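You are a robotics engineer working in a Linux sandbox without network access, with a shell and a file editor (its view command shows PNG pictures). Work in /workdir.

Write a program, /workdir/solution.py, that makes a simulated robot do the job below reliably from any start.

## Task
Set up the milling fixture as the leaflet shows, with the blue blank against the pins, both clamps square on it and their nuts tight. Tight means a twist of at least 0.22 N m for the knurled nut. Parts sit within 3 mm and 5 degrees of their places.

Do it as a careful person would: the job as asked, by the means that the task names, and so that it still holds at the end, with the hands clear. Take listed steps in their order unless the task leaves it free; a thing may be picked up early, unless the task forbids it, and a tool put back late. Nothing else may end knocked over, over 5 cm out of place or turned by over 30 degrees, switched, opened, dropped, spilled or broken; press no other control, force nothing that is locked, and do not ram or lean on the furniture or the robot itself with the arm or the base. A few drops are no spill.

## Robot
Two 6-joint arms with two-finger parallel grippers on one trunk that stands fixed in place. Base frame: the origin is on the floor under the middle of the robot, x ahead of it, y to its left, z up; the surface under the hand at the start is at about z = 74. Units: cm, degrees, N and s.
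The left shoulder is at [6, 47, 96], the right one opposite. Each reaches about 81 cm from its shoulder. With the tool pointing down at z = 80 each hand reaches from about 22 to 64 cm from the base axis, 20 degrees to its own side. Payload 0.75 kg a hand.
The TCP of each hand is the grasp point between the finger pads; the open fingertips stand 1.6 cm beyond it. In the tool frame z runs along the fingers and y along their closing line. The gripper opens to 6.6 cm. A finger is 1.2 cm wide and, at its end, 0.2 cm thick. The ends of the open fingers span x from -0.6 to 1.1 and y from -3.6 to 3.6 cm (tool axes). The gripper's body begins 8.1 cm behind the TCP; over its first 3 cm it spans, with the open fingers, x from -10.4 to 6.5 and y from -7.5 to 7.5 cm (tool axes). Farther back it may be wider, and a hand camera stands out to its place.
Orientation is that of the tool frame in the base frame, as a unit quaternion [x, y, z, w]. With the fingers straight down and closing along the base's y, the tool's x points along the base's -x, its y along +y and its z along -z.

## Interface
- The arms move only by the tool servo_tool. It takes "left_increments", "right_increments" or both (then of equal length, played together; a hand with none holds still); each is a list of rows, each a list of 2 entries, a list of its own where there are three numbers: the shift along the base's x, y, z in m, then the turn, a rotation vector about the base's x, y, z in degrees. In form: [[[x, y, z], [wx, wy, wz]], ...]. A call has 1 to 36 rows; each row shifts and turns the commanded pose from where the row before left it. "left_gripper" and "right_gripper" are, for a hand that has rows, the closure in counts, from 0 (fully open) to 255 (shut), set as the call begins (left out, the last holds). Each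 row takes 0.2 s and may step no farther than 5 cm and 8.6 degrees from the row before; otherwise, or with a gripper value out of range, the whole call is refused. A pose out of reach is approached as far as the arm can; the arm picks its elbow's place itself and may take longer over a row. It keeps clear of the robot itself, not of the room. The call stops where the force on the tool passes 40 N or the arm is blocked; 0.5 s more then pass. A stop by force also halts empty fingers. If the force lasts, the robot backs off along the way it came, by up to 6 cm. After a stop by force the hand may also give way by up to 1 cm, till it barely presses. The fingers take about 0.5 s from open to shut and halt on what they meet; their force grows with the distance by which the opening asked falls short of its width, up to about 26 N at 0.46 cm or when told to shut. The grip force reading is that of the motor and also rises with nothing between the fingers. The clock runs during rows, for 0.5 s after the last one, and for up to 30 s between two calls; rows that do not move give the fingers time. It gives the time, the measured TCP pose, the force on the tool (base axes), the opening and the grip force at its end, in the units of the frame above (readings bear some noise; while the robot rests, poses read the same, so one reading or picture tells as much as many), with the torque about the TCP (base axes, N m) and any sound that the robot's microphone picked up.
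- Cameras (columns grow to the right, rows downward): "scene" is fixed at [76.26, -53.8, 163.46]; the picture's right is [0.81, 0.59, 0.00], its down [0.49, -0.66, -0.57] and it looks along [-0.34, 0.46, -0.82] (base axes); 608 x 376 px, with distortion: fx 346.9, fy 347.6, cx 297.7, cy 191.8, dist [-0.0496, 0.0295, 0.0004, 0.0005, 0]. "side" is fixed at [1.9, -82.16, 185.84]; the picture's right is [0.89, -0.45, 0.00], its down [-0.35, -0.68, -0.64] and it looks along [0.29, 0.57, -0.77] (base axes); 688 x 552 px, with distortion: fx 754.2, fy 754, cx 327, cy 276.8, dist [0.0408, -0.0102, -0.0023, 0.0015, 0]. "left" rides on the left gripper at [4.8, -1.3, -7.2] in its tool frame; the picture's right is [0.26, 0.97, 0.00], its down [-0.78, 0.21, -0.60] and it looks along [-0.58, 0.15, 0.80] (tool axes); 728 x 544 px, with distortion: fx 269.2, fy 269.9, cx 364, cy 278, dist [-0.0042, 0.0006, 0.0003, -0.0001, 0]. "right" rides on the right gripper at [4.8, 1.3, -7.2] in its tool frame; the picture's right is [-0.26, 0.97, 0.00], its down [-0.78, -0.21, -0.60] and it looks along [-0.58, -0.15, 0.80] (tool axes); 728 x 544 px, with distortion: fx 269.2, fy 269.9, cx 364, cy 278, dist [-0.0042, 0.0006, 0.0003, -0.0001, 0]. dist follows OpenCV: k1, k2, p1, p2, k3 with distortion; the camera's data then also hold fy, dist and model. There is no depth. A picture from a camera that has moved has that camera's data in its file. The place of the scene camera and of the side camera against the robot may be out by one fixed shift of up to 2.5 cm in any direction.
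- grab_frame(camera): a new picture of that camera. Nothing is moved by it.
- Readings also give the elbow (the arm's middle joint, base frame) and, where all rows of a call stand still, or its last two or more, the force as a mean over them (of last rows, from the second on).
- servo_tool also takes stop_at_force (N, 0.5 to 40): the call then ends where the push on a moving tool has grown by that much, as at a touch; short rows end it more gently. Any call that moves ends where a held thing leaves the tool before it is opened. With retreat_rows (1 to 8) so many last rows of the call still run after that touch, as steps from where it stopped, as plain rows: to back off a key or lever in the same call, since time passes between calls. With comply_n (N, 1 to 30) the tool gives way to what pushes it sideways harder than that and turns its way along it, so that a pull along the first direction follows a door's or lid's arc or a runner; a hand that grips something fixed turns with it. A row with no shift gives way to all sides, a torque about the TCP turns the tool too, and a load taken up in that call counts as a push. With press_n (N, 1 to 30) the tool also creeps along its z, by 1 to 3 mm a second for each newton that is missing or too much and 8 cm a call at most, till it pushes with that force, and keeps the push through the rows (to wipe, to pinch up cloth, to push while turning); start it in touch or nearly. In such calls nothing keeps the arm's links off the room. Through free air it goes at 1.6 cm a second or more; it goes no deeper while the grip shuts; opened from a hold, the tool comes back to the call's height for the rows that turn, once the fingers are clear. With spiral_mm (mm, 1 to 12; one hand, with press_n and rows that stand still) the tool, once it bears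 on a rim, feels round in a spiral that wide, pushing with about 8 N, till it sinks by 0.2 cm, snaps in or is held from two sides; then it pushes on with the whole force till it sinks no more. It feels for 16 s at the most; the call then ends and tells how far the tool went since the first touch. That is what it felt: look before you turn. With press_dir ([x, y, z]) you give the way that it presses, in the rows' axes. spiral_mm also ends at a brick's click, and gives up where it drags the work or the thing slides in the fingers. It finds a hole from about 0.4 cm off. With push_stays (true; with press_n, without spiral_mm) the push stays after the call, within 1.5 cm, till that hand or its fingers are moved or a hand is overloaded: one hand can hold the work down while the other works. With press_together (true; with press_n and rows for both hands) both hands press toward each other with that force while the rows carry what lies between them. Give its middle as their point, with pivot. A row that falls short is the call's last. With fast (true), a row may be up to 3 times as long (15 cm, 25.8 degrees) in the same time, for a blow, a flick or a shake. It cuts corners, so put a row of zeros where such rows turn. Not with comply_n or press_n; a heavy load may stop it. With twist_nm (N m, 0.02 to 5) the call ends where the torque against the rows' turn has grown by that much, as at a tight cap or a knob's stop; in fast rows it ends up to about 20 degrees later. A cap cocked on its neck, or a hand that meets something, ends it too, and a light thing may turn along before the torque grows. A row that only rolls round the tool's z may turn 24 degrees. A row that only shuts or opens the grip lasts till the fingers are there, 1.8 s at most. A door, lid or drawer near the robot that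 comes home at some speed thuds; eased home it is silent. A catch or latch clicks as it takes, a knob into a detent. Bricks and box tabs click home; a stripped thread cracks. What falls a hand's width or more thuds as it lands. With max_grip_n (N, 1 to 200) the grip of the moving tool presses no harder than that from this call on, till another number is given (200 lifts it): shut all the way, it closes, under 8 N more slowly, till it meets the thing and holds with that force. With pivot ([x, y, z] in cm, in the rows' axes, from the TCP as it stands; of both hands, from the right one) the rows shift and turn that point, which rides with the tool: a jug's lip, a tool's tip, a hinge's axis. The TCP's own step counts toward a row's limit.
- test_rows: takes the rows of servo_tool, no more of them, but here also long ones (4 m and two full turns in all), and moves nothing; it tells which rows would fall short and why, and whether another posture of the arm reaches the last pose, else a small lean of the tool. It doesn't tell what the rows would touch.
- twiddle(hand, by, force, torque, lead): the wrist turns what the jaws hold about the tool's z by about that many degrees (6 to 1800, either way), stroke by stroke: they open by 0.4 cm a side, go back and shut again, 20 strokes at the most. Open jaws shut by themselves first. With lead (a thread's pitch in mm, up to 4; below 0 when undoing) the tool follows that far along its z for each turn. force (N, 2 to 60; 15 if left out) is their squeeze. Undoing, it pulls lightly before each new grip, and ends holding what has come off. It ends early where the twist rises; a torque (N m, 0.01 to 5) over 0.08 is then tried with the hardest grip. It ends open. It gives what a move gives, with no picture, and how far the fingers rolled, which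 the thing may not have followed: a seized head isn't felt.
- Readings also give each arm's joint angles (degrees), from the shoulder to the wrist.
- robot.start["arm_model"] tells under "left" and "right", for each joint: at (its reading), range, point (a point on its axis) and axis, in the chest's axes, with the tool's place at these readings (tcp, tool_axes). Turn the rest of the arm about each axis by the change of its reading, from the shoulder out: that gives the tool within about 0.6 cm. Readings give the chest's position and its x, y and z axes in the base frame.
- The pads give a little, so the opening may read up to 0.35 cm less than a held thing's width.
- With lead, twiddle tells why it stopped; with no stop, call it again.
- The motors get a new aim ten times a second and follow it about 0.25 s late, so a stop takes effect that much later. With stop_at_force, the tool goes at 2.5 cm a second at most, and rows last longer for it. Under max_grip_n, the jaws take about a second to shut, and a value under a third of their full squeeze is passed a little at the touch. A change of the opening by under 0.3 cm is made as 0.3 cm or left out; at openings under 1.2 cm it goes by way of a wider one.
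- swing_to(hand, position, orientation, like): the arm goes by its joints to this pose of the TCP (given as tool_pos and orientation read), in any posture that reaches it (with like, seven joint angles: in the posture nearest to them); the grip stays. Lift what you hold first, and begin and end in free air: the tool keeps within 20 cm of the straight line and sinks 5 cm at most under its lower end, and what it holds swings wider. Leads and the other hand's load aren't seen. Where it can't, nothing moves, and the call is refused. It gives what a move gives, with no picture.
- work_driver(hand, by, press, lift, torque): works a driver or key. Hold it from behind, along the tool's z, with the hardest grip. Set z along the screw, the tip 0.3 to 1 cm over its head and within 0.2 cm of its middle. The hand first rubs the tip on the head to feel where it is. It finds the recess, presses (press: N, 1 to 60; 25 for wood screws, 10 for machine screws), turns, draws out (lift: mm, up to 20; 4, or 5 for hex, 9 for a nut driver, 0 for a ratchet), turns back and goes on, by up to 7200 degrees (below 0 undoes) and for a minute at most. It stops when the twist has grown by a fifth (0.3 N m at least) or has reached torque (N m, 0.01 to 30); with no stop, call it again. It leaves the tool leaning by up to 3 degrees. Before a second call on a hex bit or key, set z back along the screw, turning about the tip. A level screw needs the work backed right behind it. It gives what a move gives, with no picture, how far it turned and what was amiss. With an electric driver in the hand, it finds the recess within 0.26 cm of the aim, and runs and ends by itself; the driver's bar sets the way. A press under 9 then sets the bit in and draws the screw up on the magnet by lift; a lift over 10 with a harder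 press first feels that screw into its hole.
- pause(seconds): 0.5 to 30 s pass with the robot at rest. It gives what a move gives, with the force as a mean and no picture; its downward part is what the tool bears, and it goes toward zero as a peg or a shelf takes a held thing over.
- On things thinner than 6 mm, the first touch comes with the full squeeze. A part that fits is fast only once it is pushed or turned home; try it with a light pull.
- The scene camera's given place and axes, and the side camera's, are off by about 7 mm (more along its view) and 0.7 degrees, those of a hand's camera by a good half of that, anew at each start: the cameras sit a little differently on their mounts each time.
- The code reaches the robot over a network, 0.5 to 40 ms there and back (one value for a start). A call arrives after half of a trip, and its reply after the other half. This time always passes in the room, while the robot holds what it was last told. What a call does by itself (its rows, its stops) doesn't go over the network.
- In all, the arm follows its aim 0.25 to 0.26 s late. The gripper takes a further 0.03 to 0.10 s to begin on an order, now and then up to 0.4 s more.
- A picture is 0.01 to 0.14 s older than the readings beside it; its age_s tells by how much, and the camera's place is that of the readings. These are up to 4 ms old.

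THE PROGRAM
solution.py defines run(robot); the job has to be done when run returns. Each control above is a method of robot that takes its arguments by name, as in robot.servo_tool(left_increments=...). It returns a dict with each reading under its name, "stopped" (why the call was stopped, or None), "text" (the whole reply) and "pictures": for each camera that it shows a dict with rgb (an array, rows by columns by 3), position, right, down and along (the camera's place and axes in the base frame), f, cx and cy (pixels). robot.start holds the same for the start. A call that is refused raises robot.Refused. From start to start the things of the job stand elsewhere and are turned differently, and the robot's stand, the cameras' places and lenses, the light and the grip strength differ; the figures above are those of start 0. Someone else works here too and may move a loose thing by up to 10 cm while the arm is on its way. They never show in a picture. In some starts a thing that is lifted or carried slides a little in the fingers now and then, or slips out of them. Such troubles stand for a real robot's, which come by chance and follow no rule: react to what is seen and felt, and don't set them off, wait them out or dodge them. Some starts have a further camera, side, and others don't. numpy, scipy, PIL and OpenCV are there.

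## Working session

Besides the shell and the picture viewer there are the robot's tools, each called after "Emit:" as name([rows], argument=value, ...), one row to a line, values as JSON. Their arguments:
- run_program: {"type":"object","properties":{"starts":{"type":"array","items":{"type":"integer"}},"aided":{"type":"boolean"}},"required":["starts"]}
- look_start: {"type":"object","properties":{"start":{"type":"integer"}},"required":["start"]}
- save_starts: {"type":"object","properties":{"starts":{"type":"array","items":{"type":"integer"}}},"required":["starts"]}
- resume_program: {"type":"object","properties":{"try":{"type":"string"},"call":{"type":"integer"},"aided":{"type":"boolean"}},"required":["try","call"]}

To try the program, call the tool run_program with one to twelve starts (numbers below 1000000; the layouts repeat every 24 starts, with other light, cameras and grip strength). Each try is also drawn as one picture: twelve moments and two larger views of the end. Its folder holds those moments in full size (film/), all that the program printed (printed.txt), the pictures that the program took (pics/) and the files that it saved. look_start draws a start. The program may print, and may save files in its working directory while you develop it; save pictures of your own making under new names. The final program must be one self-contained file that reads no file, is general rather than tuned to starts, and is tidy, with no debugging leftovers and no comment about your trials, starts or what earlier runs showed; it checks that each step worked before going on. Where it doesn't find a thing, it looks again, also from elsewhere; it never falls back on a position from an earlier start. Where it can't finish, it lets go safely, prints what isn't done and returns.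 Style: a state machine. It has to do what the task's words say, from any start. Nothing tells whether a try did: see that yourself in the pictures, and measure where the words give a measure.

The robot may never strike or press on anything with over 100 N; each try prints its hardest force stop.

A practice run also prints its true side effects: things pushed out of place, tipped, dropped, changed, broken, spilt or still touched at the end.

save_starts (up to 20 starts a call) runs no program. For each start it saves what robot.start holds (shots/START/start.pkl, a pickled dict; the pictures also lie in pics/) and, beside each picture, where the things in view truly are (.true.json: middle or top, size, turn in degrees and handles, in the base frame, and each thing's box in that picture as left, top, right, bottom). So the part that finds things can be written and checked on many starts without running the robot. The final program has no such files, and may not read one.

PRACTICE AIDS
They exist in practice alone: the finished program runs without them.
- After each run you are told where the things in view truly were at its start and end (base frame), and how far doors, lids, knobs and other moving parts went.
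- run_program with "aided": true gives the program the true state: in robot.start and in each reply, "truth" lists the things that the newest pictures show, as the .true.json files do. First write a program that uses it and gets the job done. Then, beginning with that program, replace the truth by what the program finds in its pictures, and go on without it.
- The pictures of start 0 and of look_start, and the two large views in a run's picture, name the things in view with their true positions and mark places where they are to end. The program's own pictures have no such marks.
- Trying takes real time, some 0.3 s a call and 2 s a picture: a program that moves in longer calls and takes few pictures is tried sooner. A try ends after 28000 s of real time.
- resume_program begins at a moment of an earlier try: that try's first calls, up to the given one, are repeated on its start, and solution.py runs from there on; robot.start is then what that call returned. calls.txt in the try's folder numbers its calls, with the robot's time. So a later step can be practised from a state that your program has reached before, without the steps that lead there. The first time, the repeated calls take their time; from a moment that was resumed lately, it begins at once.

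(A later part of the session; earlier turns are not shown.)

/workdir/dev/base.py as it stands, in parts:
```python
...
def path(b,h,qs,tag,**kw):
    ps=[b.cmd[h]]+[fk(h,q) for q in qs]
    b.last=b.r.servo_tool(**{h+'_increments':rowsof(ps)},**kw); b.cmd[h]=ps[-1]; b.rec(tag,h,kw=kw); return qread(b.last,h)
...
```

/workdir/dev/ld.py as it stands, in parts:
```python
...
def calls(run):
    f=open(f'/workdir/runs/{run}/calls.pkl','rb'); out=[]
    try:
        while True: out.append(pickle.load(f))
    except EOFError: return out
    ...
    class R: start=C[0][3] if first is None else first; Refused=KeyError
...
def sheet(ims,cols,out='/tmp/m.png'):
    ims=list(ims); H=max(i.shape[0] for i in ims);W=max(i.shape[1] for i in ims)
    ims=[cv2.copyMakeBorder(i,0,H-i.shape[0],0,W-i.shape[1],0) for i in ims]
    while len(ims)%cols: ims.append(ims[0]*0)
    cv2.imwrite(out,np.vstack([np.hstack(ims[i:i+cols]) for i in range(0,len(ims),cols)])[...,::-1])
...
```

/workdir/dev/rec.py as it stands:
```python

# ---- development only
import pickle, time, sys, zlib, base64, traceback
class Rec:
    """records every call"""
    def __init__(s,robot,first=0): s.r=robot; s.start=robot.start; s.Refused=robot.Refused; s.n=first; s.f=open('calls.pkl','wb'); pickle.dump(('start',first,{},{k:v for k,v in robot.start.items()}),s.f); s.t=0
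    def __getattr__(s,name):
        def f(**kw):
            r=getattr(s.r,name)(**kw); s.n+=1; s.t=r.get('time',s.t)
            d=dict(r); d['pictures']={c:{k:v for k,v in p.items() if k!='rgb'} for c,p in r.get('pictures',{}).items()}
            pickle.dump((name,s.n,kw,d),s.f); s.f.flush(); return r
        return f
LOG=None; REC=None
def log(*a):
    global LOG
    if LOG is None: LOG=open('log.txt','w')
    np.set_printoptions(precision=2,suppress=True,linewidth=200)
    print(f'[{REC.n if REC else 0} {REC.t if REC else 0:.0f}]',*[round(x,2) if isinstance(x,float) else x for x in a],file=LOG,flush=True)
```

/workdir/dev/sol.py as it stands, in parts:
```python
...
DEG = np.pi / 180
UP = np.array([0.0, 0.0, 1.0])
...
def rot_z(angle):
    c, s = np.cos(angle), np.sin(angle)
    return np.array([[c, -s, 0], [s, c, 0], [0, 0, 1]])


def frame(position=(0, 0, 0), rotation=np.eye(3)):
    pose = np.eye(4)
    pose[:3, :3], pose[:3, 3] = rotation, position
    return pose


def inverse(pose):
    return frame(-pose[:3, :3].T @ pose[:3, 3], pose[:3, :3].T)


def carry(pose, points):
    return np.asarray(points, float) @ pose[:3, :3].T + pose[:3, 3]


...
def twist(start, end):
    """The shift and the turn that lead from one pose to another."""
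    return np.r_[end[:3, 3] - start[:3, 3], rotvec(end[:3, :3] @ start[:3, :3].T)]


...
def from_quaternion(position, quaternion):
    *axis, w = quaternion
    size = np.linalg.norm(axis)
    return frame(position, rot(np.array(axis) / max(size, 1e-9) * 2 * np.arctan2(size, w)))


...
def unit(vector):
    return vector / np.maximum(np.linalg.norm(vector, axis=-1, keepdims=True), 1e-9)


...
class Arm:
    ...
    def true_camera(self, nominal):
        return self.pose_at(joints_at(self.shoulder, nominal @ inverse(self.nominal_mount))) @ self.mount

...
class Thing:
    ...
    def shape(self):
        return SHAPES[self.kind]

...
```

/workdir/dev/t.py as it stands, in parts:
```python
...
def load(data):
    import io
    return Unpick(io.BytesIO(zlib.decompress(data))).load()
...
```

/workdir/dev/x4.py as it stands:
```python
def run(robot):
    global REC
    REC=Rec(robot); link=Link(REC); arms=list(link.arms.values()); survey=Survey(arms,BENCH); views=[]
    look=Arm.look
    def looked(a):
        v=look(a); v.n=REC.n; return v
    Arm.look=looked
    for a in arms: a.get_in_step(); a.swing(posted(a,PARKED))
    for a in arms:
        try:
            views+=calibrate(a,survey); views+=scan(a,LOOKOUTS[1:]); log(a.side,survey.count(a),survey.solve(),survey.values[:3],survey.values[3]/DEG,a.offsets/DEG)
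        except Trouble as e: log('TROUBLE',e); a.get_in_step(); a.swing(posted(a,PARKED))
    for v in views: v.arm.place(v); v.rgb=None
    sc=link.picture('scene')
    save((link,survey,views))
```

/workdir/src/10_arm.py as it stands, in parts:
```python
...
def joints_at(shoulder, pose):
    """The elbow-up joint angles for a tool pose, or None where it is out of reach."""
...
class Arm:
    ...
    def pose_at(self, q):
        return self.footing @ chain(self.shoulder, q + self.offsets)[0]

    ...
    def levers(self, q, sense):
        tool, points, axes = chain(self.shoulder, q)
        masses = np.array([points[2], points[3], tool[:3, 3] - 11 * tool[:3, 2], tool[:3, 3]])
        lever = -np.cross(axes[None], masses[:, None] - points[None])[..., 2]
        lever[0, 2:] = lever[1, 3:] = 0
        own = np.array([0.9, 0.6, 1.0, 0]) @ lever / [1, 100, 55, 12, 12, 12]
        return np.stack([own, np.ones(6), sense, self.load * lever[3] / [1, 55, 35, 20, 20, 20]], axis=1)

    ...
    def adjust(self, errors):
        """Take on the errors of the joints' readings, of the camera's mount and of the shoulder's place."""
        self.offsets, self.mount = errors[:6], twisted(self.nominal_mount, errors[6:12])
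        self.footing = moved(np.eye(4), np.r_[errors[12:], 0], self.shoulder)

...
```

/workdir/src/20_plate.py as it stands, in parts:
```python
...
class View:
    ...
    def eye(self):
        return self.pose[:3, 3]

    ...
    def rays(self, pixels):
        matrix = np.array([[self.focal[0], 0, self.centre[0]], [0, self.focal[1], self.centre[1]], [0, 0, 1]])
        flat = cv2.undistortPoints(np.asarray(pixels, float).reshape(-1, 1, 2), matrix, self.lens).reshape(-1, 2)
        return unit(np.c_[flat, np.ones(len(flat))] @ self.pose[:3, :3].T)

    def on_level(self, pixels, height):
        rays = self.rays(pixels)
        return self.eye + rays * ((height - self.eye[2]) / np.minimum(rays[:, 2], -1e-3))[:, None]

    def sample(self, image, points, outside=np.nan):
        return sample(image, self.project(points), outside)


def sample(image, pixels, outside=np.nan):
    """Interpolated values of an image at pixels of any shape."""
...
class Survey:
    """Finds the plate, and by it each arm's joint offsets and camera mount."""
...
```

```bash
cd /workdir
cat > dev/build.sh <<'E'
#!/bin/bash
# build.sh extra...  -> solution.py
cd /workdir; cat src/*.py "$@" > solution.py; cat src/*.py dev/rec.py dev/t.py > dev/sol.py; python3 -m py_compile solution.py
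E
bash dev/build.sh dev/rec.py dev/t.py dev/x4.py; ls runs/013_start0 runs/013_start0/pics | head -30 | tr '\n' ' '; cat >> dev/ld.py <<'E'
def picture(run,n,side): 
    return cv2.imread(f'/workdir/runs/{run}/pics/{n:03d}_{side}.png')[...,::-1].copy()
def surveyed(run):
    link,survey,views=S.load(open(sorted(glob.glob(f'/workdir/runs/{run}/state_*.pkz'))[0],'rb').read())
    for side in ('left','right'):
        fs=sorted(glob.glob(f'/workdir/runs/{run}/pics/*_{side}.png'))[1:]
        for v,f in zip([v for v in views if v.arm.side==side],fs): v.rgb=cv2.imread(f)[...,::-1].copy(); v.field=None
    return link,survey,views
E
python3 - <<'E'
import sys; sys.path.insert(0,'/workdir/dev')
from ld import *
for s in (0,1,3):
    link,survey,views=surveyed(f'013_start{s}')
    print(s)
    for arm,nominal,seen,wh in survey.sightings:
        true=survey.plate@seen; model=arm.true_camera(nominal); c=survey.plate[:3,3]
        e=carry(true@inverse(model),c)-c
        print(arm.side[0],(twist(model,true)/[.1,.1,.1,DEG,DEG,DEG]).round(2),'at plate mm',(e*10).round(1),round(np.linalg.norm(wh@twist(model,true))/6**.5,1))
E
```

```text
runs/013_start0: calls.pkl calls.txt film film.png log.txt pics printed.txt solution.py state_0059.pkz  runs/013_start0/pics: 000_left.json 000_left.png 000_right.json 000_right.png 000_scene.json 000_scene.png 000_side.json 000_side.png 007_left.json 007_left.png 009_left.json 009_left.png 012_left.json 012_left.png 014_left.json 014_left.png 017_left.json 017_left.png 0
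l [ 0.55  0.39 -0.8  -0.16  0.03 -0.02] at plate mm [ 0.4 -0.3 -0.3] 0.9
l [-0.27  0.8  -0.02  0.1   0.13 -0.02] at plate mm [-0.7  1.1 -0.4] 2.7
l [-0.15  0.02  0.59  0.06  0.   -0.1 ] at plate mm [-0.2 -0.1  0.6] 1.7
l [ 0.42 -0.23 -0.01 -0.01 -0.04  0.11] at plate mm [0.6 0.1 0.1] 1.5
l [-0.03  0.06 -0.29 -0.04 -0.04  0.  ] at plate mm [ 0.1 -0.  -0.2] 0.5
l [-0.13 -0.05 -0.11  0.   -0.04  0.  ] at plate mm [-0.  -0.1 -0.1] 0.4
l [-0.01  0.07  0.34  0.06 -0.03  0.09] at plate mm [0.4 0.1 0.1] 0.9
l [ 0.23  0.1  -0.09 -0.13  0.06 -0.08] at plate mm [-0.1 -0.4  0.1] 1.1
r [ 0.02 -0.21  0.14  0.03  0.03  0.05] at plate mm [-0.1  0.   0.1] 0.5
r [-0.31 -0.12  0.11  0.04 -0.07 -0.03] at plate mm [-0.  -0.   0.2] 0.7
r [ 0.21 -0.23 -0.15  0.11 -0.03 -0.04] at plate mm [ 0.4  0.1 -0. ] 0.9
r [ 0.02  0.13  0.51 -0.08  0.05  0.07] at plate mm [-0.3 -0.   0.3] 1.2
r [-0.04  0.01 -0.19  0.02 -0.02 -0.05] at plate mm [ 0.1 -0.  -0.1] 0.6
r [ 0.01  0.07 -0.04 -0.02  0.04  0.02] at plate mm [-0.1  0.1 -0.2] 0.5
r [ 0.17 -0.23 -0.11  0.01  0.02  0.04] at plate mm [ 0.1 -0.1 -0.1] 0.7
r [-0.26  0.04 -0.15  0.01 -0.07 -0.04] at plate mm [-0.   0.1 -0.1] 0.5
1
l [ 0.31  0.75 -0.01 -0.06  0.07 -0.08] at plate mm [-0.2  0.2 -0.2] 0.7
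l [-0.15 -0.08 -0.25  0.13 -0.04  0.14] at plate mm [ 0.2  0.5 -0.4] 1.7
l [-0.39  0.17  0.64 -0.02  0.06 -0.25] at plate mm [-0.4 -0.7  0.4] 2.4
l [ 0.04 -0.02 -0.28 -0.04 -0.14  0.1 ] at plate mm [0.4 0.2 0.1] 1.4
l [ 0.19  0.15 -0.07 -0.02  0.    0.  ] at plate mm [ 0.2  0.1 -0. ] 0.5
l [-0.17 -0.1   0.08 -0.03 -0.03  0.01] at plate mm [-0.1 -0.2  0.2] 0.6
l [-0.1   0.13  0.07  0.04 -0.02  0.01] at plate mm [ 0.   0.2 -0.1] 0.4
l [ 0.44  0.11 -0.03 -0.13  0.13 -0.13] at plate mm [-0.2 -0.5 -0. ] 1.5
r [-0.1  -0.14 -0.08  0.02  0.02 -0.01] at plate mm [-0.2 -0.1 -0.1] 0.4
r [-0.23 -0.    0.38 -0.04  0.03 -0.05] at plate mm [-0.3 -0.2  0.3] 1.1
r [ 0.08 -0.16 -0.48 -0.02  0.02 -0.04] at plate mm [ 0.2 -0.2 -0.5] 1.1
r [ 0.08  0.29 -0.03  0.08  0.06  0.28] at plate mm [-0.7  0.6  0.1] 2.8
r [0.07 0.17 0.46 0.   0.01 0.01] at plate mm [0.  0.2 0.5] 1.1
r [ 0.23 -0.35  0.03  0.02  0.06  0.03] at plate mm [ 0.1 -0.2 -0.1] 0.8
r [-0.22  0.3  -0.66 -0.05 -0.07 -0.  ] at plate mm [-0.   0.2 -0.4] 1.2
r [ 0.4   0.09  0.   -0.02 -0.08 -0.06] at plate mm [ 0.7 -0.1  0.1] 1.4
3
l [-0.11  0.79 -0.22 -0.11  0.01 -0.09] at plate mm [-0.2  0.1 -0.2] 0.9
l [-0.15  0.08  0.02  0.   -0.05  0.04] at plate mm [0.1 0.1 0.1] 0.5
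l [-0.02  0.24 -0.05 -0.04 -0.02 -0.08] at plate mm [ 0.1 -0.  -0. ] 0.8
l [ 0.06 -0.42 -0.03  0.04 -0.03  0.04] at plate mm [ 0.2 -0.2  0. ] 0.8
l [-0.08 -0.15  0.08  0.01  0.06 -0.02] at plate mm [-0.3 -0.2 -0.1] 0.7
l [0.1  0.14 0.23 0.07 0.02 0.03] at plate mm [0.1 0.3 0.1] 0.8
l [-0.14 -0.07 -0.12 -0.1  -0.03  0.03] at plate mm [-0.  -0.4  0. ] 0.9
l [ 0.09  0.28  0.02 -0.05  0.01 -0.  ] at plate mm [0.1 0.1 0. ] 0.4
r [-0.18  0.4  -0.19  0.01 -0.03 -0.08] at plate mm [ 0.3  0.2 -0.1] 0.7
r [-0.81  0.01  0.59 -0.11  0.    0.01] at plate mm [-0.8 -0.3  0.4] 2.2
r [-0.03 -0.16  0.15 -0.02 -0.12 -0.17] at plate mm [ 1.   0.1 -0.1] 1.7
r [ 0.23  0.18 -0.46  0.16  0.23  0.38] at plate mm [-1.5  0.6  0. ] 3.9
r [ 0.03  0.05 -0.21 -0.01  0.02  0.  ] at plate mm [-0.   0.  -0.3] 0.6
r [ 0.02 -0.01  0.15  0.06 -0.   -0.04] at plate mm [0.1 0.  0.2] 0.8
r [ 0.02 -0.53 -0.39  0.04 -0.05  0.2 ] at plate mm [ 0.2  0.2 -0.2] 1.6
r [ 0.19 -0.08  0.2  -0.06 -0.03 -0.04] at plate mm [ 0.3 -0.3  0.1] 1.0
```

```bash
cd /workdir && cat > dev/t9.py <<'E'
import sys; sys.path.insert(0,'/workdir/dev')
from ld import *
data=[]
for s in range(12):
    link,survey,views=surveyed(f'013_start{s}')
    for k,arm in enumerate(survey.arms):
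        qs=[joints_at(arm.shoulder,v.nominal@inverse(arm.nominal_mount)) for v in views if v.arm is arm]
        J=[];r=[];X={}
        sg=[x for x in survey.sightings if x[0] is arm]
        err=survey.values[4:].reshape(2,-1)[k].copy()
        def res(e,dq=None,dpl=np.zeros(4)):
            arm.adjust(e); out=[]
            for i,(a,nominal,seen,wh) in enumerate(sg):
                q=joints_at(arm.shoulder,nominal@inverse(arm.nominal_mount))
                out.append(wh@twist(arm.pose_at(q+(0 if dq is None else dq(i,q)))@arm.mount,frame(survey.values[:3]+dpl[:3],rot_z(survey.values[3]+dpl[3]))@seen))
            return np.ravel(out)
        r0=res(err); J=np.array([(res(err+np.eye(17)[j]*Survey.DOUBT[j]*1e-3)-r0)*1e3 for j in range(17)]).T
        for j in range(6):
            e=np.eye(6)[j]*DEG*1e-3
            X[f'gain{j}']=(res(err,lambda i,q:e*q[j])-r0)*1e3
            X[f'grav{j}']=(res(err,lambda i,q:e*arm.levers(q,np.zeros(6))[j,0])-r0)*1e3
            X[f'back{j}']=(res(err,lambda i,q:e*np.sign(q-qs[i-1])[j]*(i>0))-r0)*1e3
        data.append((s,arm.side,r0,J,X,err/Survey.DOUBT))
def fit(names,sig):
    tot=[];co=[]
    for s,side,r0,J,X,e in data:
        A=np.c_[J,np.array([X[n]*sig for n in names]).T] if names else J
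        A2=np.vstack([A,np.eye(A.shape[1])]); b=np.r_[r0,e,np.zeros(len(names))]
        x=np.linalg.lstsq(A2,-b,rcond=None)[0]; tot.append(((A2@x+b)**2).sum()); co.append(x[17:]*sig)
    return np.array(tot),np.array(co)
print(fit([],1)[0].round())
for n in data[0][4]:
    t,c=fit([n],1); print(n,t.sum().round(),c.mean().round(2),c.std().round(2))
for fam in ('gain','grav','back'):
    t,c=fit([f'{fam}{j}' for j in range(6)],1); print(fam,t.sum().round(),t.round(),c.mean(0),c.std(0))
E
python3 dev/t9.py
```

```text
[ 97.  34.  93.  94.  17.  21.  33. 165.  23.  52.  35.  14.  22.  22.  16.  38.  28.  27.  35.  26.  58.  25.  29.  29.]
gain0 988.0 0.05 0.11
grav0 1034.0 0.0 0.0
back0 978.0 0.0 0.01
gain1 996.0 -0.02 0.07
grav1 1002.0 -0.04 0.1
back1 988.0 -0.0 0.01
gain2 1004.0 -0.0 0.05
grav2 1016.0 -0.09 0.24
back2 972.0 -0.0 0.02
gain3 1002.0 -0.02 0.14
grav3 1001.0 0.05 0.24
back3 1012.0 -0.0 0.02
gain4 1009.0 -0.01 0.06
grav4 1004.0 0.05 0.15
back4 978.0 0.0 0.03
gain5 959.0 -0.04 0.06
grav5 1034.0 0.0 0.0
back5 977.0 -0.02 0.03
gain 796.0 [ 61.  31.  74.  81.  14.  13.  25. 129.  20.  44.  21.  13.  14.  19.   7.  24.  19.  24.  28.  23.  35.  23.  24.  27.] [ 0.05 -0.03 -0.06 -0.1  -0.07 -0.05] [0.13 0.13 0.14 0.13 0.15 0.05]
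grav 927.0 [ 90.  33.  91.  84.  14.  17.  32. 145.  20.  48.  32.  13.  19.  21.  11.  28.  20.  26.  34.  25.  48.  23.  26.  28.] [ 0.   -0.05 -0.06  0.09  0.1   0.  ] [0.   0.1  0.22 0.23 0.18 0.  ]
back 760.0 [ 74.  31.  48.  51.  14.  18.  28. 124.  21.  35.  29.  12.  18.  17.  14.  22.  17.  22.  29.  21.  47.  22.  24.  22.] [-0.   -0.02 -0.03 -0.01 -0.02 -0.02] [0.01 0.03 0.06 0.03 0.05 0.04]
```

```bash
cd /workdir && python3 - <<'E'
import sys; sys.path.insert(0,'/workdir/dev')
from ld import *
for s in range(12):
    C=calls(f'013_start{s}'); ages={'left':[],'right':[]}; drift=[]; last=None
    for name,n,kw,r in C[1:]:
        if name=='grab_frame' and kw['camera']!='scene':
            p=r['pictures'][kw['camera']]; ages[kw['camera']].append(p.get('age_s'))
    link,survey,views=surveyed(f'013_start{s}')
    for v in views:
        r=[c for c in C if c[1]==v.n-1][0][3]; side=v.arm.side
        if side+'_tool_pos' in r:
            T=v.nominal@inverse(v.arm.nominal_mount); drift.append(np.linalg.norm(T[:3,3]-r[side+'_tool_pos'])*10)
    print(s,{k:np.round(np.mean(a),3) if a[0] is not None else None for k,a in ages.items()},np.round(drift,1))
print(C[-1][3].keys(), C[-1][3]['pictures']['scene'].keys(), C[-1][3]['text'])
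E
```

```text
0 {'left': np.float64(0.091), 'right': np.float64(0.092)} [1.  0.5 0.6 0.2 0.3 0.7 0.5 0.7 0.5 0.4 0.5 0.2 0.4 0.5 0.4 0.5 0.7 0.5 0.4 0.3 0.5 0.4 0.1 0.2 0.4 0.3 0.3]
1 {'left': np.float64(0.083), 'right': np.float64(0.089)} [0.5 0.4 0.7 0.6 0.5 0.9 1.  0.5 0.5 0.5 0.4 0.3 0.3 0.7 0.6 0.5 0.7 0.4 0.3 0.7 0.4 0.6 0.4 0.7 0.2 0.4]
2 {'left': np.float64(0.033), 'right': np.float64(0.033)} [0.6 0.4 0.5 0.3 0.6 0.6 0.9 0.5 0.6 0.2 0.3 0.4 0.3 0.3 0.4 0.5 1.  0.7 0.2 0.4 0.8 0.7 0.5 0.6 0.1 0.7 0.4]
3 {'left': np.float64(0.094), 'right': np.float64(0.097)} [0.  0.2 0.4 0.4 0.2 0.2 0.4 0.1 0.2 0.2 0.2 0.4 0.4 0.2 0.2 0.1 0.8 0.7 0.3 0.4 0.4 0.3 0.6 0.3 0.5 0.3 0.4]
4 {'left': np.float64(0.025), 'right': np.float64(0.028)} [0.7 0.4 0.3 0.5 0.5 0.7 1.  0.5 0.7 0.3 0.4 0.6 0.3 0.3 0.6 0.4 0.4 0.2 0.4 0.4 0.3 0.3 0.2 0.1 0.1 0.3]
5 {'left': np.float64(0.042), 'right': np.float64(0.034)} [0.6 0.2 0.3 0.4 0.6 0.6 0.7 0.2 0.5 0.1 0.3 0.4 0.3 0.2 0.7 0.4 0.4 0.3 0.3 0.4 0.1 0.5 0.3 0.1 0.2 0.3 0.2]
6 {'left': np.float64(0.034), 'right': np.float64(0.036)} [0.4 0.7 0.6 0.3 0.5 0.8 0.8 1.  0.5 0.6 0.3 0.3 0.5 0.6 0.5 0.7 0.9 0.9 0.8 0.3 0.5 0.9 0.9 0.8 0.6 0.2 0.7]
7 {'left': np.float64(0.033), 'right': np.float64(0.034)} [0.3 0.5 0.5 0.2 0.7 0.9 0.5 0.3 0.5 0.3 0.6 0.2 0.3 0.6 0.2 0.4 0.5 0.4 0.3 0.3 0.4 0.4 0.4 0.3 0.7 0.4]
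8 {'left': np.float64(0.031), 'right': np.float64(0.033)} [0.4 0.3 0.2 0.4 0.3 0.4 0.7 0.7 0.5 0.3 0.4 0.3 0.2 0.7 0.7 0.7 1.  0.7 0.6 0.5 0.4 0.8 0.6 0.6 0.4 0.6 0.5]
9 {'left': np.float64(0.034), 'right': np.float64(0.034)} [0.6 0.4 0.9 0.5 0.7 0.6 1.  1.2 0.7 0.8 0.7 0.7 0.4 0.6 0.5 0.3 0.8 0.7 0.9 0.7 0.4 0.5 0.6 0.3 0.4 0.5 0.1]
10 {'left': np.float64(0.035), 'right': np.float64(0.034)} [0.5 0.4 0.6 0.6 0.2 0.6 0.6 0.4 0.5 0.5 0.4 0.4 0.5 0.8 0.6 0.6 0.5 0.4 0.5 0.1 0.4 0.6 0.1 0.2 0.2 0.2]
11 {'left': np.float64(0.037), 'right': np.float64(0.035)} [0.3 0.3 0.7 0.5 0.1 0.3 0.2 0.3 0.2 0.5 0.3 0.5 0.8 0.4 0.1 0.4 0.3 0.1 0.5 0.3 0.1 0.3 0.5 0.3 0.2 0.2]
dict_keys(['stopped', 'text', 'taken', 'pictures']) dict_keys(['position', 'right', 'down', 'along', 'f', 'cx', 'cy', 'fy', 'dist', 'model', 'age_s']) taken
```

```bash
cd /workdir && python3 - <<'E'
import sys; sys.path.insert(0,'/workdir/dev')
from ld import *
for s in (0,7):
    C=calls(f'013_start{s}'); link,survey,views=surveyed(f'013_start{s}')
    print(C[7][3]['pictures'], C[0][3]['arm_model']['left']['tool_axes'])
    for v in views[:14]:
        c=[c for c in C if c[1]==v.n-1][0]; r=c[3]; side=v.arm.side
        T=v.nominal@inverse(v.arm.nominal_mount); T0=from_quaternion(r[side+'_tool_pos'],r[side+'_orientation'])
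        rows=c[2][side+'_increments']
        print(s,len(rows),twist(T0,T)/[.1,.1,.1,DEG,DEG,DEG],'last rows mm',np.array(rows[-1][0])*1000,np.array(rows[-1][1]))
E
```

```text
{} [[-0.9999, 0.0037, 0.014], [0.0039, 0.9998, 0.0193], [-0.0139, 0.0194, -0.9997]]
0 12 [ 0.65 -0.19  0.77 -0.12 -0.04 -0.05] last rows mm [ -4.83 -14.59  -4.07] [-0.16 -0.14 -1.15]
0 4 [ 0.31 -0.16  0.34 -0.07  0.09 -0.03] last rows mm [-10.59  -2.07   0.67] [ 0.51  0.56 -2.05]
0 8 [ 0.37 -0.31  0.34 -0.22 -0.18 -0.05] last rows mm [ 5.22 -4.8  -2.85] [-0.6  -0.67 -0.38]
0 12 [ 0.14  0.17  0.08 -0.06  0.    0.03] last rows mm [-2.3  -1.45 -0.03] [-0.78 -0.74  1.57]
0 6 [-0.14  0.27  0.16 -0.01 -0.02  0.02] last rows mm [-0.49  3.83 -0.83] [ 0.03 -0.08 -1.47]
0 10 [ 0.54  0.07  0.44 -0.11 -0.07  0.08] last rows mm [2.74 0.91 0.72] [-0.15 -0.24 -1.37]
0 9 [ 0.28  0.16  0.41 -0.16  0.05 -0.05] last rows mm [1.61 0.58 0.39] [-0.28 -0.11 -1.79]
0 7 [ 0.55  0.38  0.28 -0.22 -0.06 -0.07] last rows mm [3.05 4.23 1.23] [-1.27 -0.14 -1.26]
0 13 [ 0.36  0.24  0.33 -0.09  0.02 -0.03] last rows mm [-2.51 -2.51  1.58] [ 0.01 -0.51  1.73]
0 8 [-0.01 -0.17  0.32 -0.01  0.04 -0.02] last rows mm [-7.25  9.2   1.6 ] [0.68 0.41 0.34]
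0 7 [ 0.13  0.22  0.4  -0.06 -0.03 -0.01] last rows mm [-3.98 11.25 -1.86] [-0.05  0.03  2.16]
0 6 [ 0.   -0.08  0.15 -0.09  0.03  0.05] last rows mm [11.64  2.33 -0.07] [-0.05 -1.2  -0.7 ]
0 7 [0.23 0.19 0.2  0.03 0.02 0.03] last rows mm [-1.58 11.62  0.04] [-0.01 -0.03  1.56]
0 7 [ 0.13 -0.06  0.5   0.09  0.04  0.02] last rows mm [-11.4    0.25  -0.57] [0.03 0.99 0.03]
{} [[-0.9999, 0.0006, 0.0137], [0.0008, 0.9999, 0.0147], [-0.0137, 0.0147, -0.9998]]
7 12 [-0.18 -0.22 -0.21  0.04 -0.03  0.01] last rows mm [ -4.75 -14.53  -4.27] [-0.15 -0.13 -1.16]
7 7 [-0.38 -0.24 -0.09  0.01  0.01 -0.08] last rows mm [ 5.25 -2.76 -4.45] [-0.07 -0.4  -0.84]
7 11 [ 0.21 -0.07  0.39  0.04 -0.01 -0.01] last rows mm [-1.23 -1.23  0.12] [-0.39 -0.39  1.99]
7 7 [-0.21 -0.08  0.12  0.01 -0.02 -0.03] last rows mm [-2.45  2.02 -0.99] [ 0.05 -0.52 -1.44]
7 10 [-0.5  -0.45  0.18  0.04  0.03 -0.03] last rows mm [0.8  2.65 0.91] [-0.09 -0.67 -1.1 ]
7 9 [-0.83 -0.04  0.22  0.06  0.05 -0.09] last rows mm [ 1.79 -0.26  0.39] [-0.2   0.05 -1.89]
7 6 [-0.43 -0.06  0.24  0.1  -0.01 -0.  ] last rows mm [0.83 1.33 1.43] [ 0.52  0.   -1.41]
7 11 [-0.25 -0.12  0.12 -0.01 -0.   -0.04] last rows mm [-1.65 -1.12  0.13] [-0.06 -0.19  1.94]
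7 7 [-0.47 -0.08  0.07  0.08  0.09  0.05] last rows mm [-10.47   6.08   2.36] [ 0.53  0.33 -0.11]
7 7 [ 0.01 -0.27 -0.08  0.03 -0.03  0.05] last rows mm [-3.96 11.32 -1.72] [-0.05  0.03  2.17]
7 6 [-0.14 -0.22  0.56  0.05 -0.02  0.04] last rows mm [11.42  2.36  0.11] [-0.03 -1.19 -0.76]
7 7 [-0.04  0.09  0.18  0.02  0.02  0.02] last rows mm [-1.62 11.68 -0.07] [-0.   -0.02  1.57]
7 7 [ 0.26 -0.1   0.17 -0.01 -0.07 -0.02] last rows mm [-11.32   0.4   -0.49] [0.04 0.98 0.06]
7 12 [ 0.38  0.43 -0.27 -0.06 -0.03  0.03] last rows mm [-4.79 14.58 -3.86] [ 0.16 -0.14  1.16]
```

```bash
cd /workdir && cat > dev/t10.py <<'E'
import sys; sys.path.insert(0,'/workdir/dev')
from ld import *
link,survey,views=surveyed(sys.argv[1])
sel=[v for v in views if v.arm.side=='left'][-5:]+[views[0]]+[v for v in views if v.arm.side=='right'][-5:]+[[v for v in views if v.arm.side=='right'][0]]
sheet([cv2.resize(v.rgb[::-1,::-1].copy(),None,fx=.6,fy=.6,interpolation=cv2.INTER_AREA) for v in sel],4)
E
python3 dev/t10.py 013_start6
```

```text
(no output)
```

View /tmp/m.png

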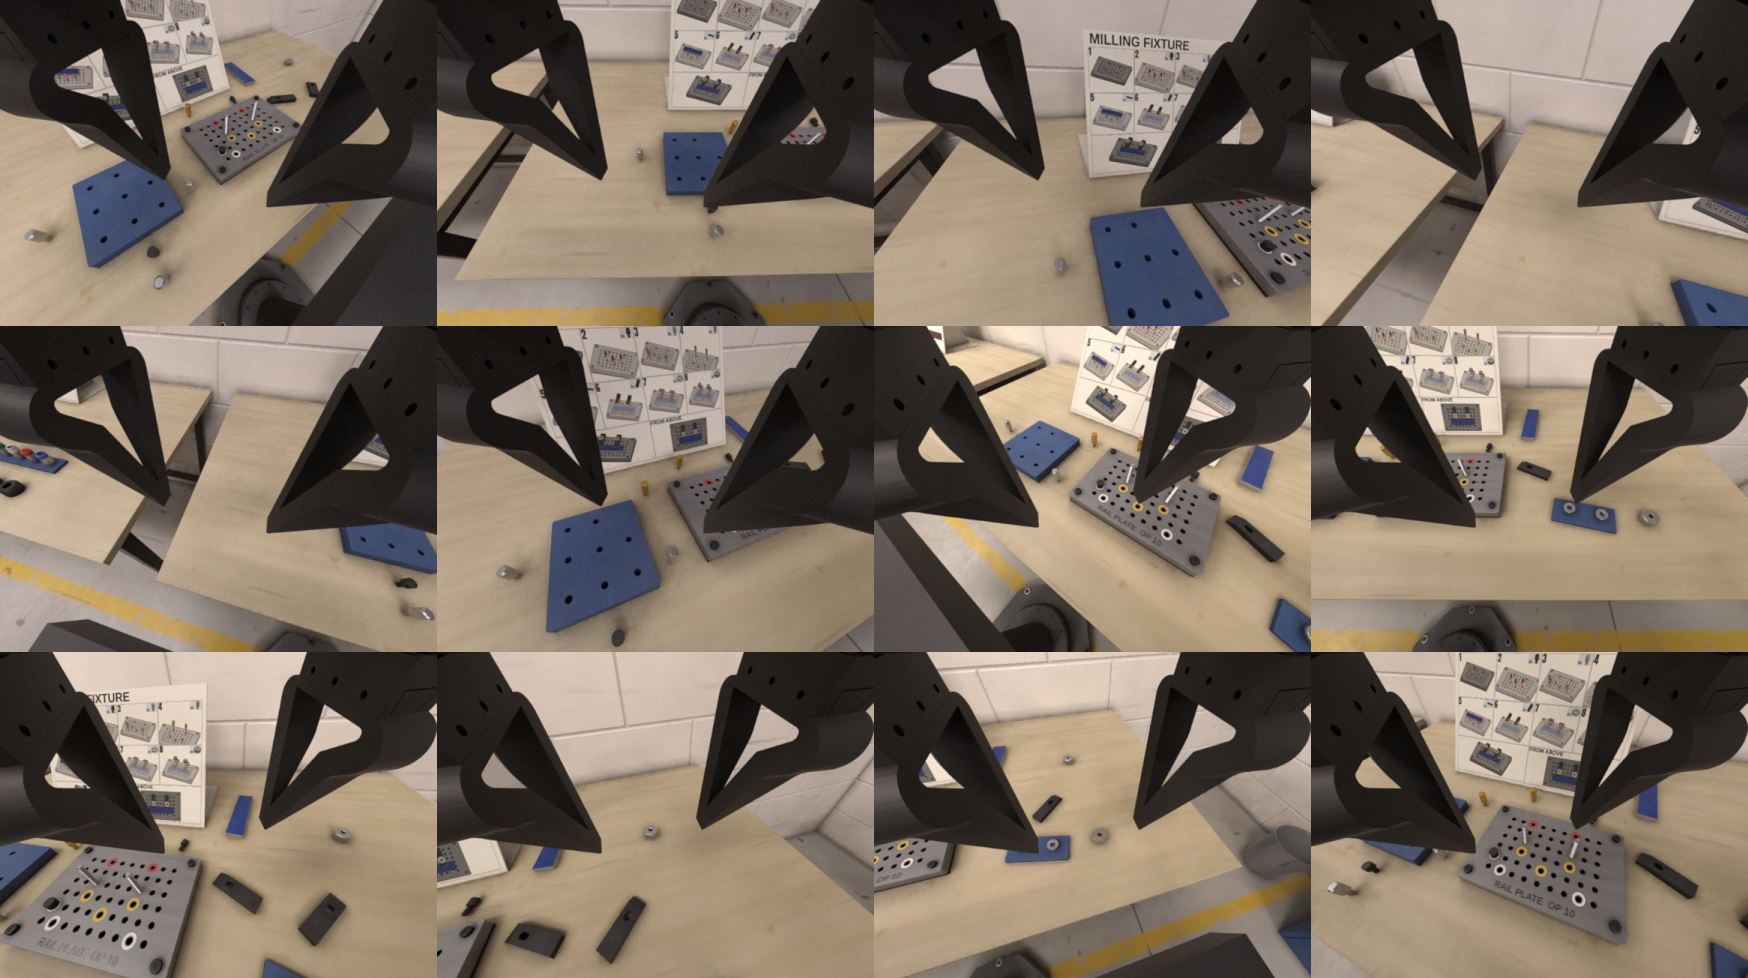

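```bash
cd /workdir && python3 - <<'E'
import sys; sys.path.insert(0,'/workdir/dev')
from ld import *
ims=[]
for s in (1,2,6,8,9,10):
    f=sorted(glob.glob(f'runs/013_start{s}/pics/*_scene.png'))[-1]; im=cv2.imread(f)[...,::-1]
    ims.append(cv2.resize(im[60:,100:540].copy(),None,fx=1.4,fy=1.4,interpolation=cv2.INTER_CUBIC))
sheet(ims,3)
E
```

```text
(no output)
```

View /tmp/m.png

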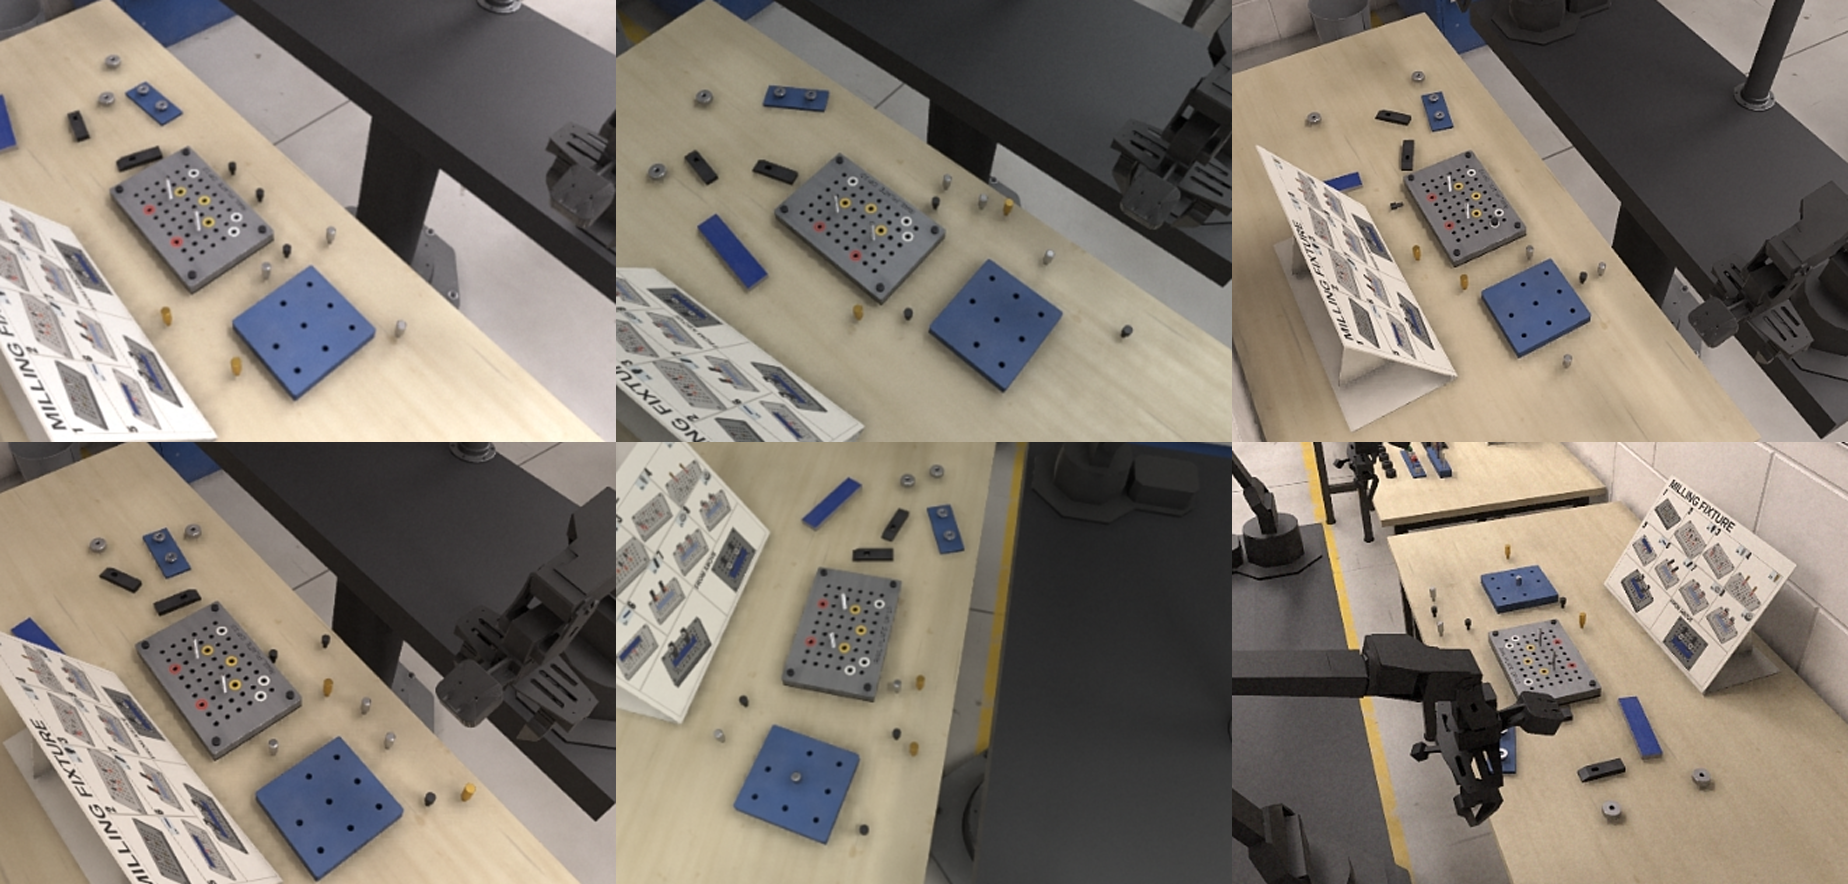

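```bash
cd /workdir && python3 - <<'E'
import sys; sys.path.insert(0,'/workdir/dev')
from ld import *
link,survey,views=surveyed('013_start6')
L=[v for v in views if v.arm.side=='left']; R=[v for v in views if v.arm.side=='right']
sheet([L[-3].rgb,R[-3].rgb],2)
E
```

```text
(no output)
```

View /tmp/m.png

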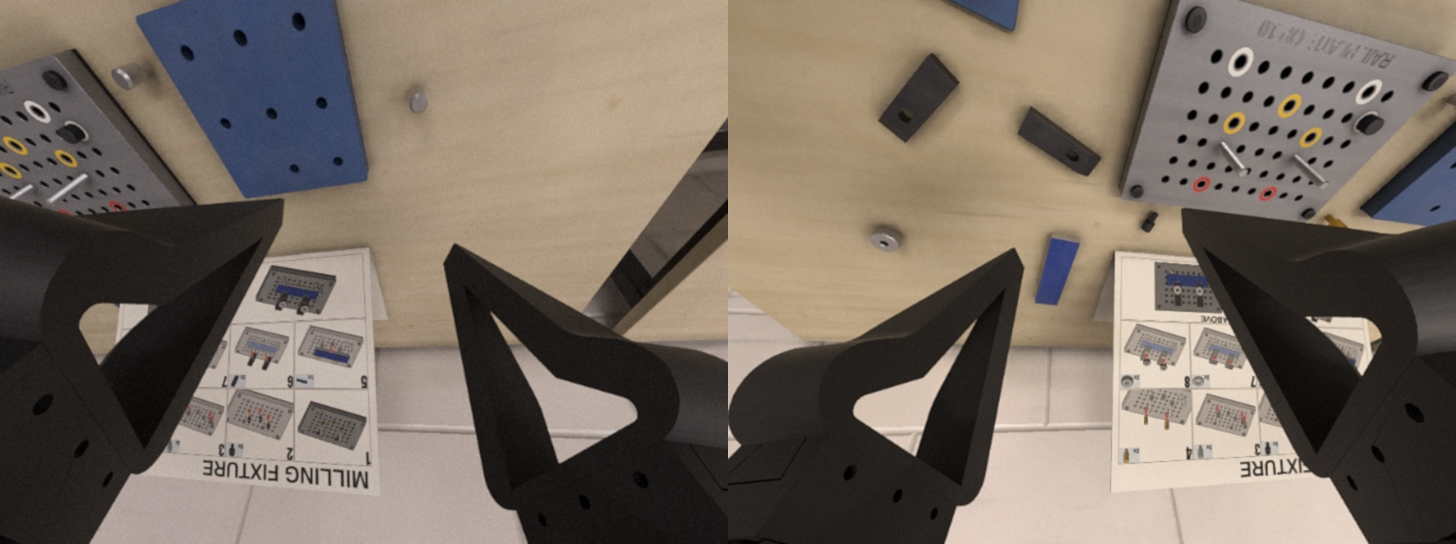

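```bash
cd /workdir && python3 - <<'E'
import sys; sys.path.insert(0,'/workdir/dev')
from ld import *
link,survey,views=surveyed('013_start6')
L=[v for v in views if v.arm.side=='left'][-3]; R=[v for v in views if v.arm.side=='right'][-3]; b=survey.plate[2,3]-2.4
A=L.on_level([369,248],b+.3)[0]; B=R.on_level([386,252],b+.3)[0]; print(A,B,np.linalg.norm(A-B),survey.plate[:3,3])
u=unit(A-B); n=np.cross(u,UP)
for v,px,P in ((L,[379,495],A),(R,[383,492],B)):
    r=v.rays(px)[0]; t=((P-v.eye)@u)/(r@u); Q=v.eye+t*r; print((Q-P)@n,Q[2]-b)
print((L.on_level([387,319],b)[0]-A)@np.c_[n,u],(R.on_level([368,321],b)[0]-B)@np.c_[n,u])
# rectify the face for several tilts
def face(v,tilt):
    s,h=np.meshgrid(np.arange(-3,48,.1),np.arange(40,-3,-.1)); P=A-s[...,None]*u+h[...,None]*(n*np.sin(tilt)+UP*np.cos(tilt)); return v.sample(v.rgb,P,0)
sheet([(face(L,t*DEG)//2+face(R,t*DEG)//2) for t in (20,25,30)],3)
E
```

```text
[62.62 22.29 74.24] [ 63.01 -19.6   74.24] 41.893755784071914 [44.95 -9.72 76.34]
14.504439196177994 26.700022579854547
13.78363668880832 26.675915909564537
[19.49 -0.15] [19.57  1.07]
```

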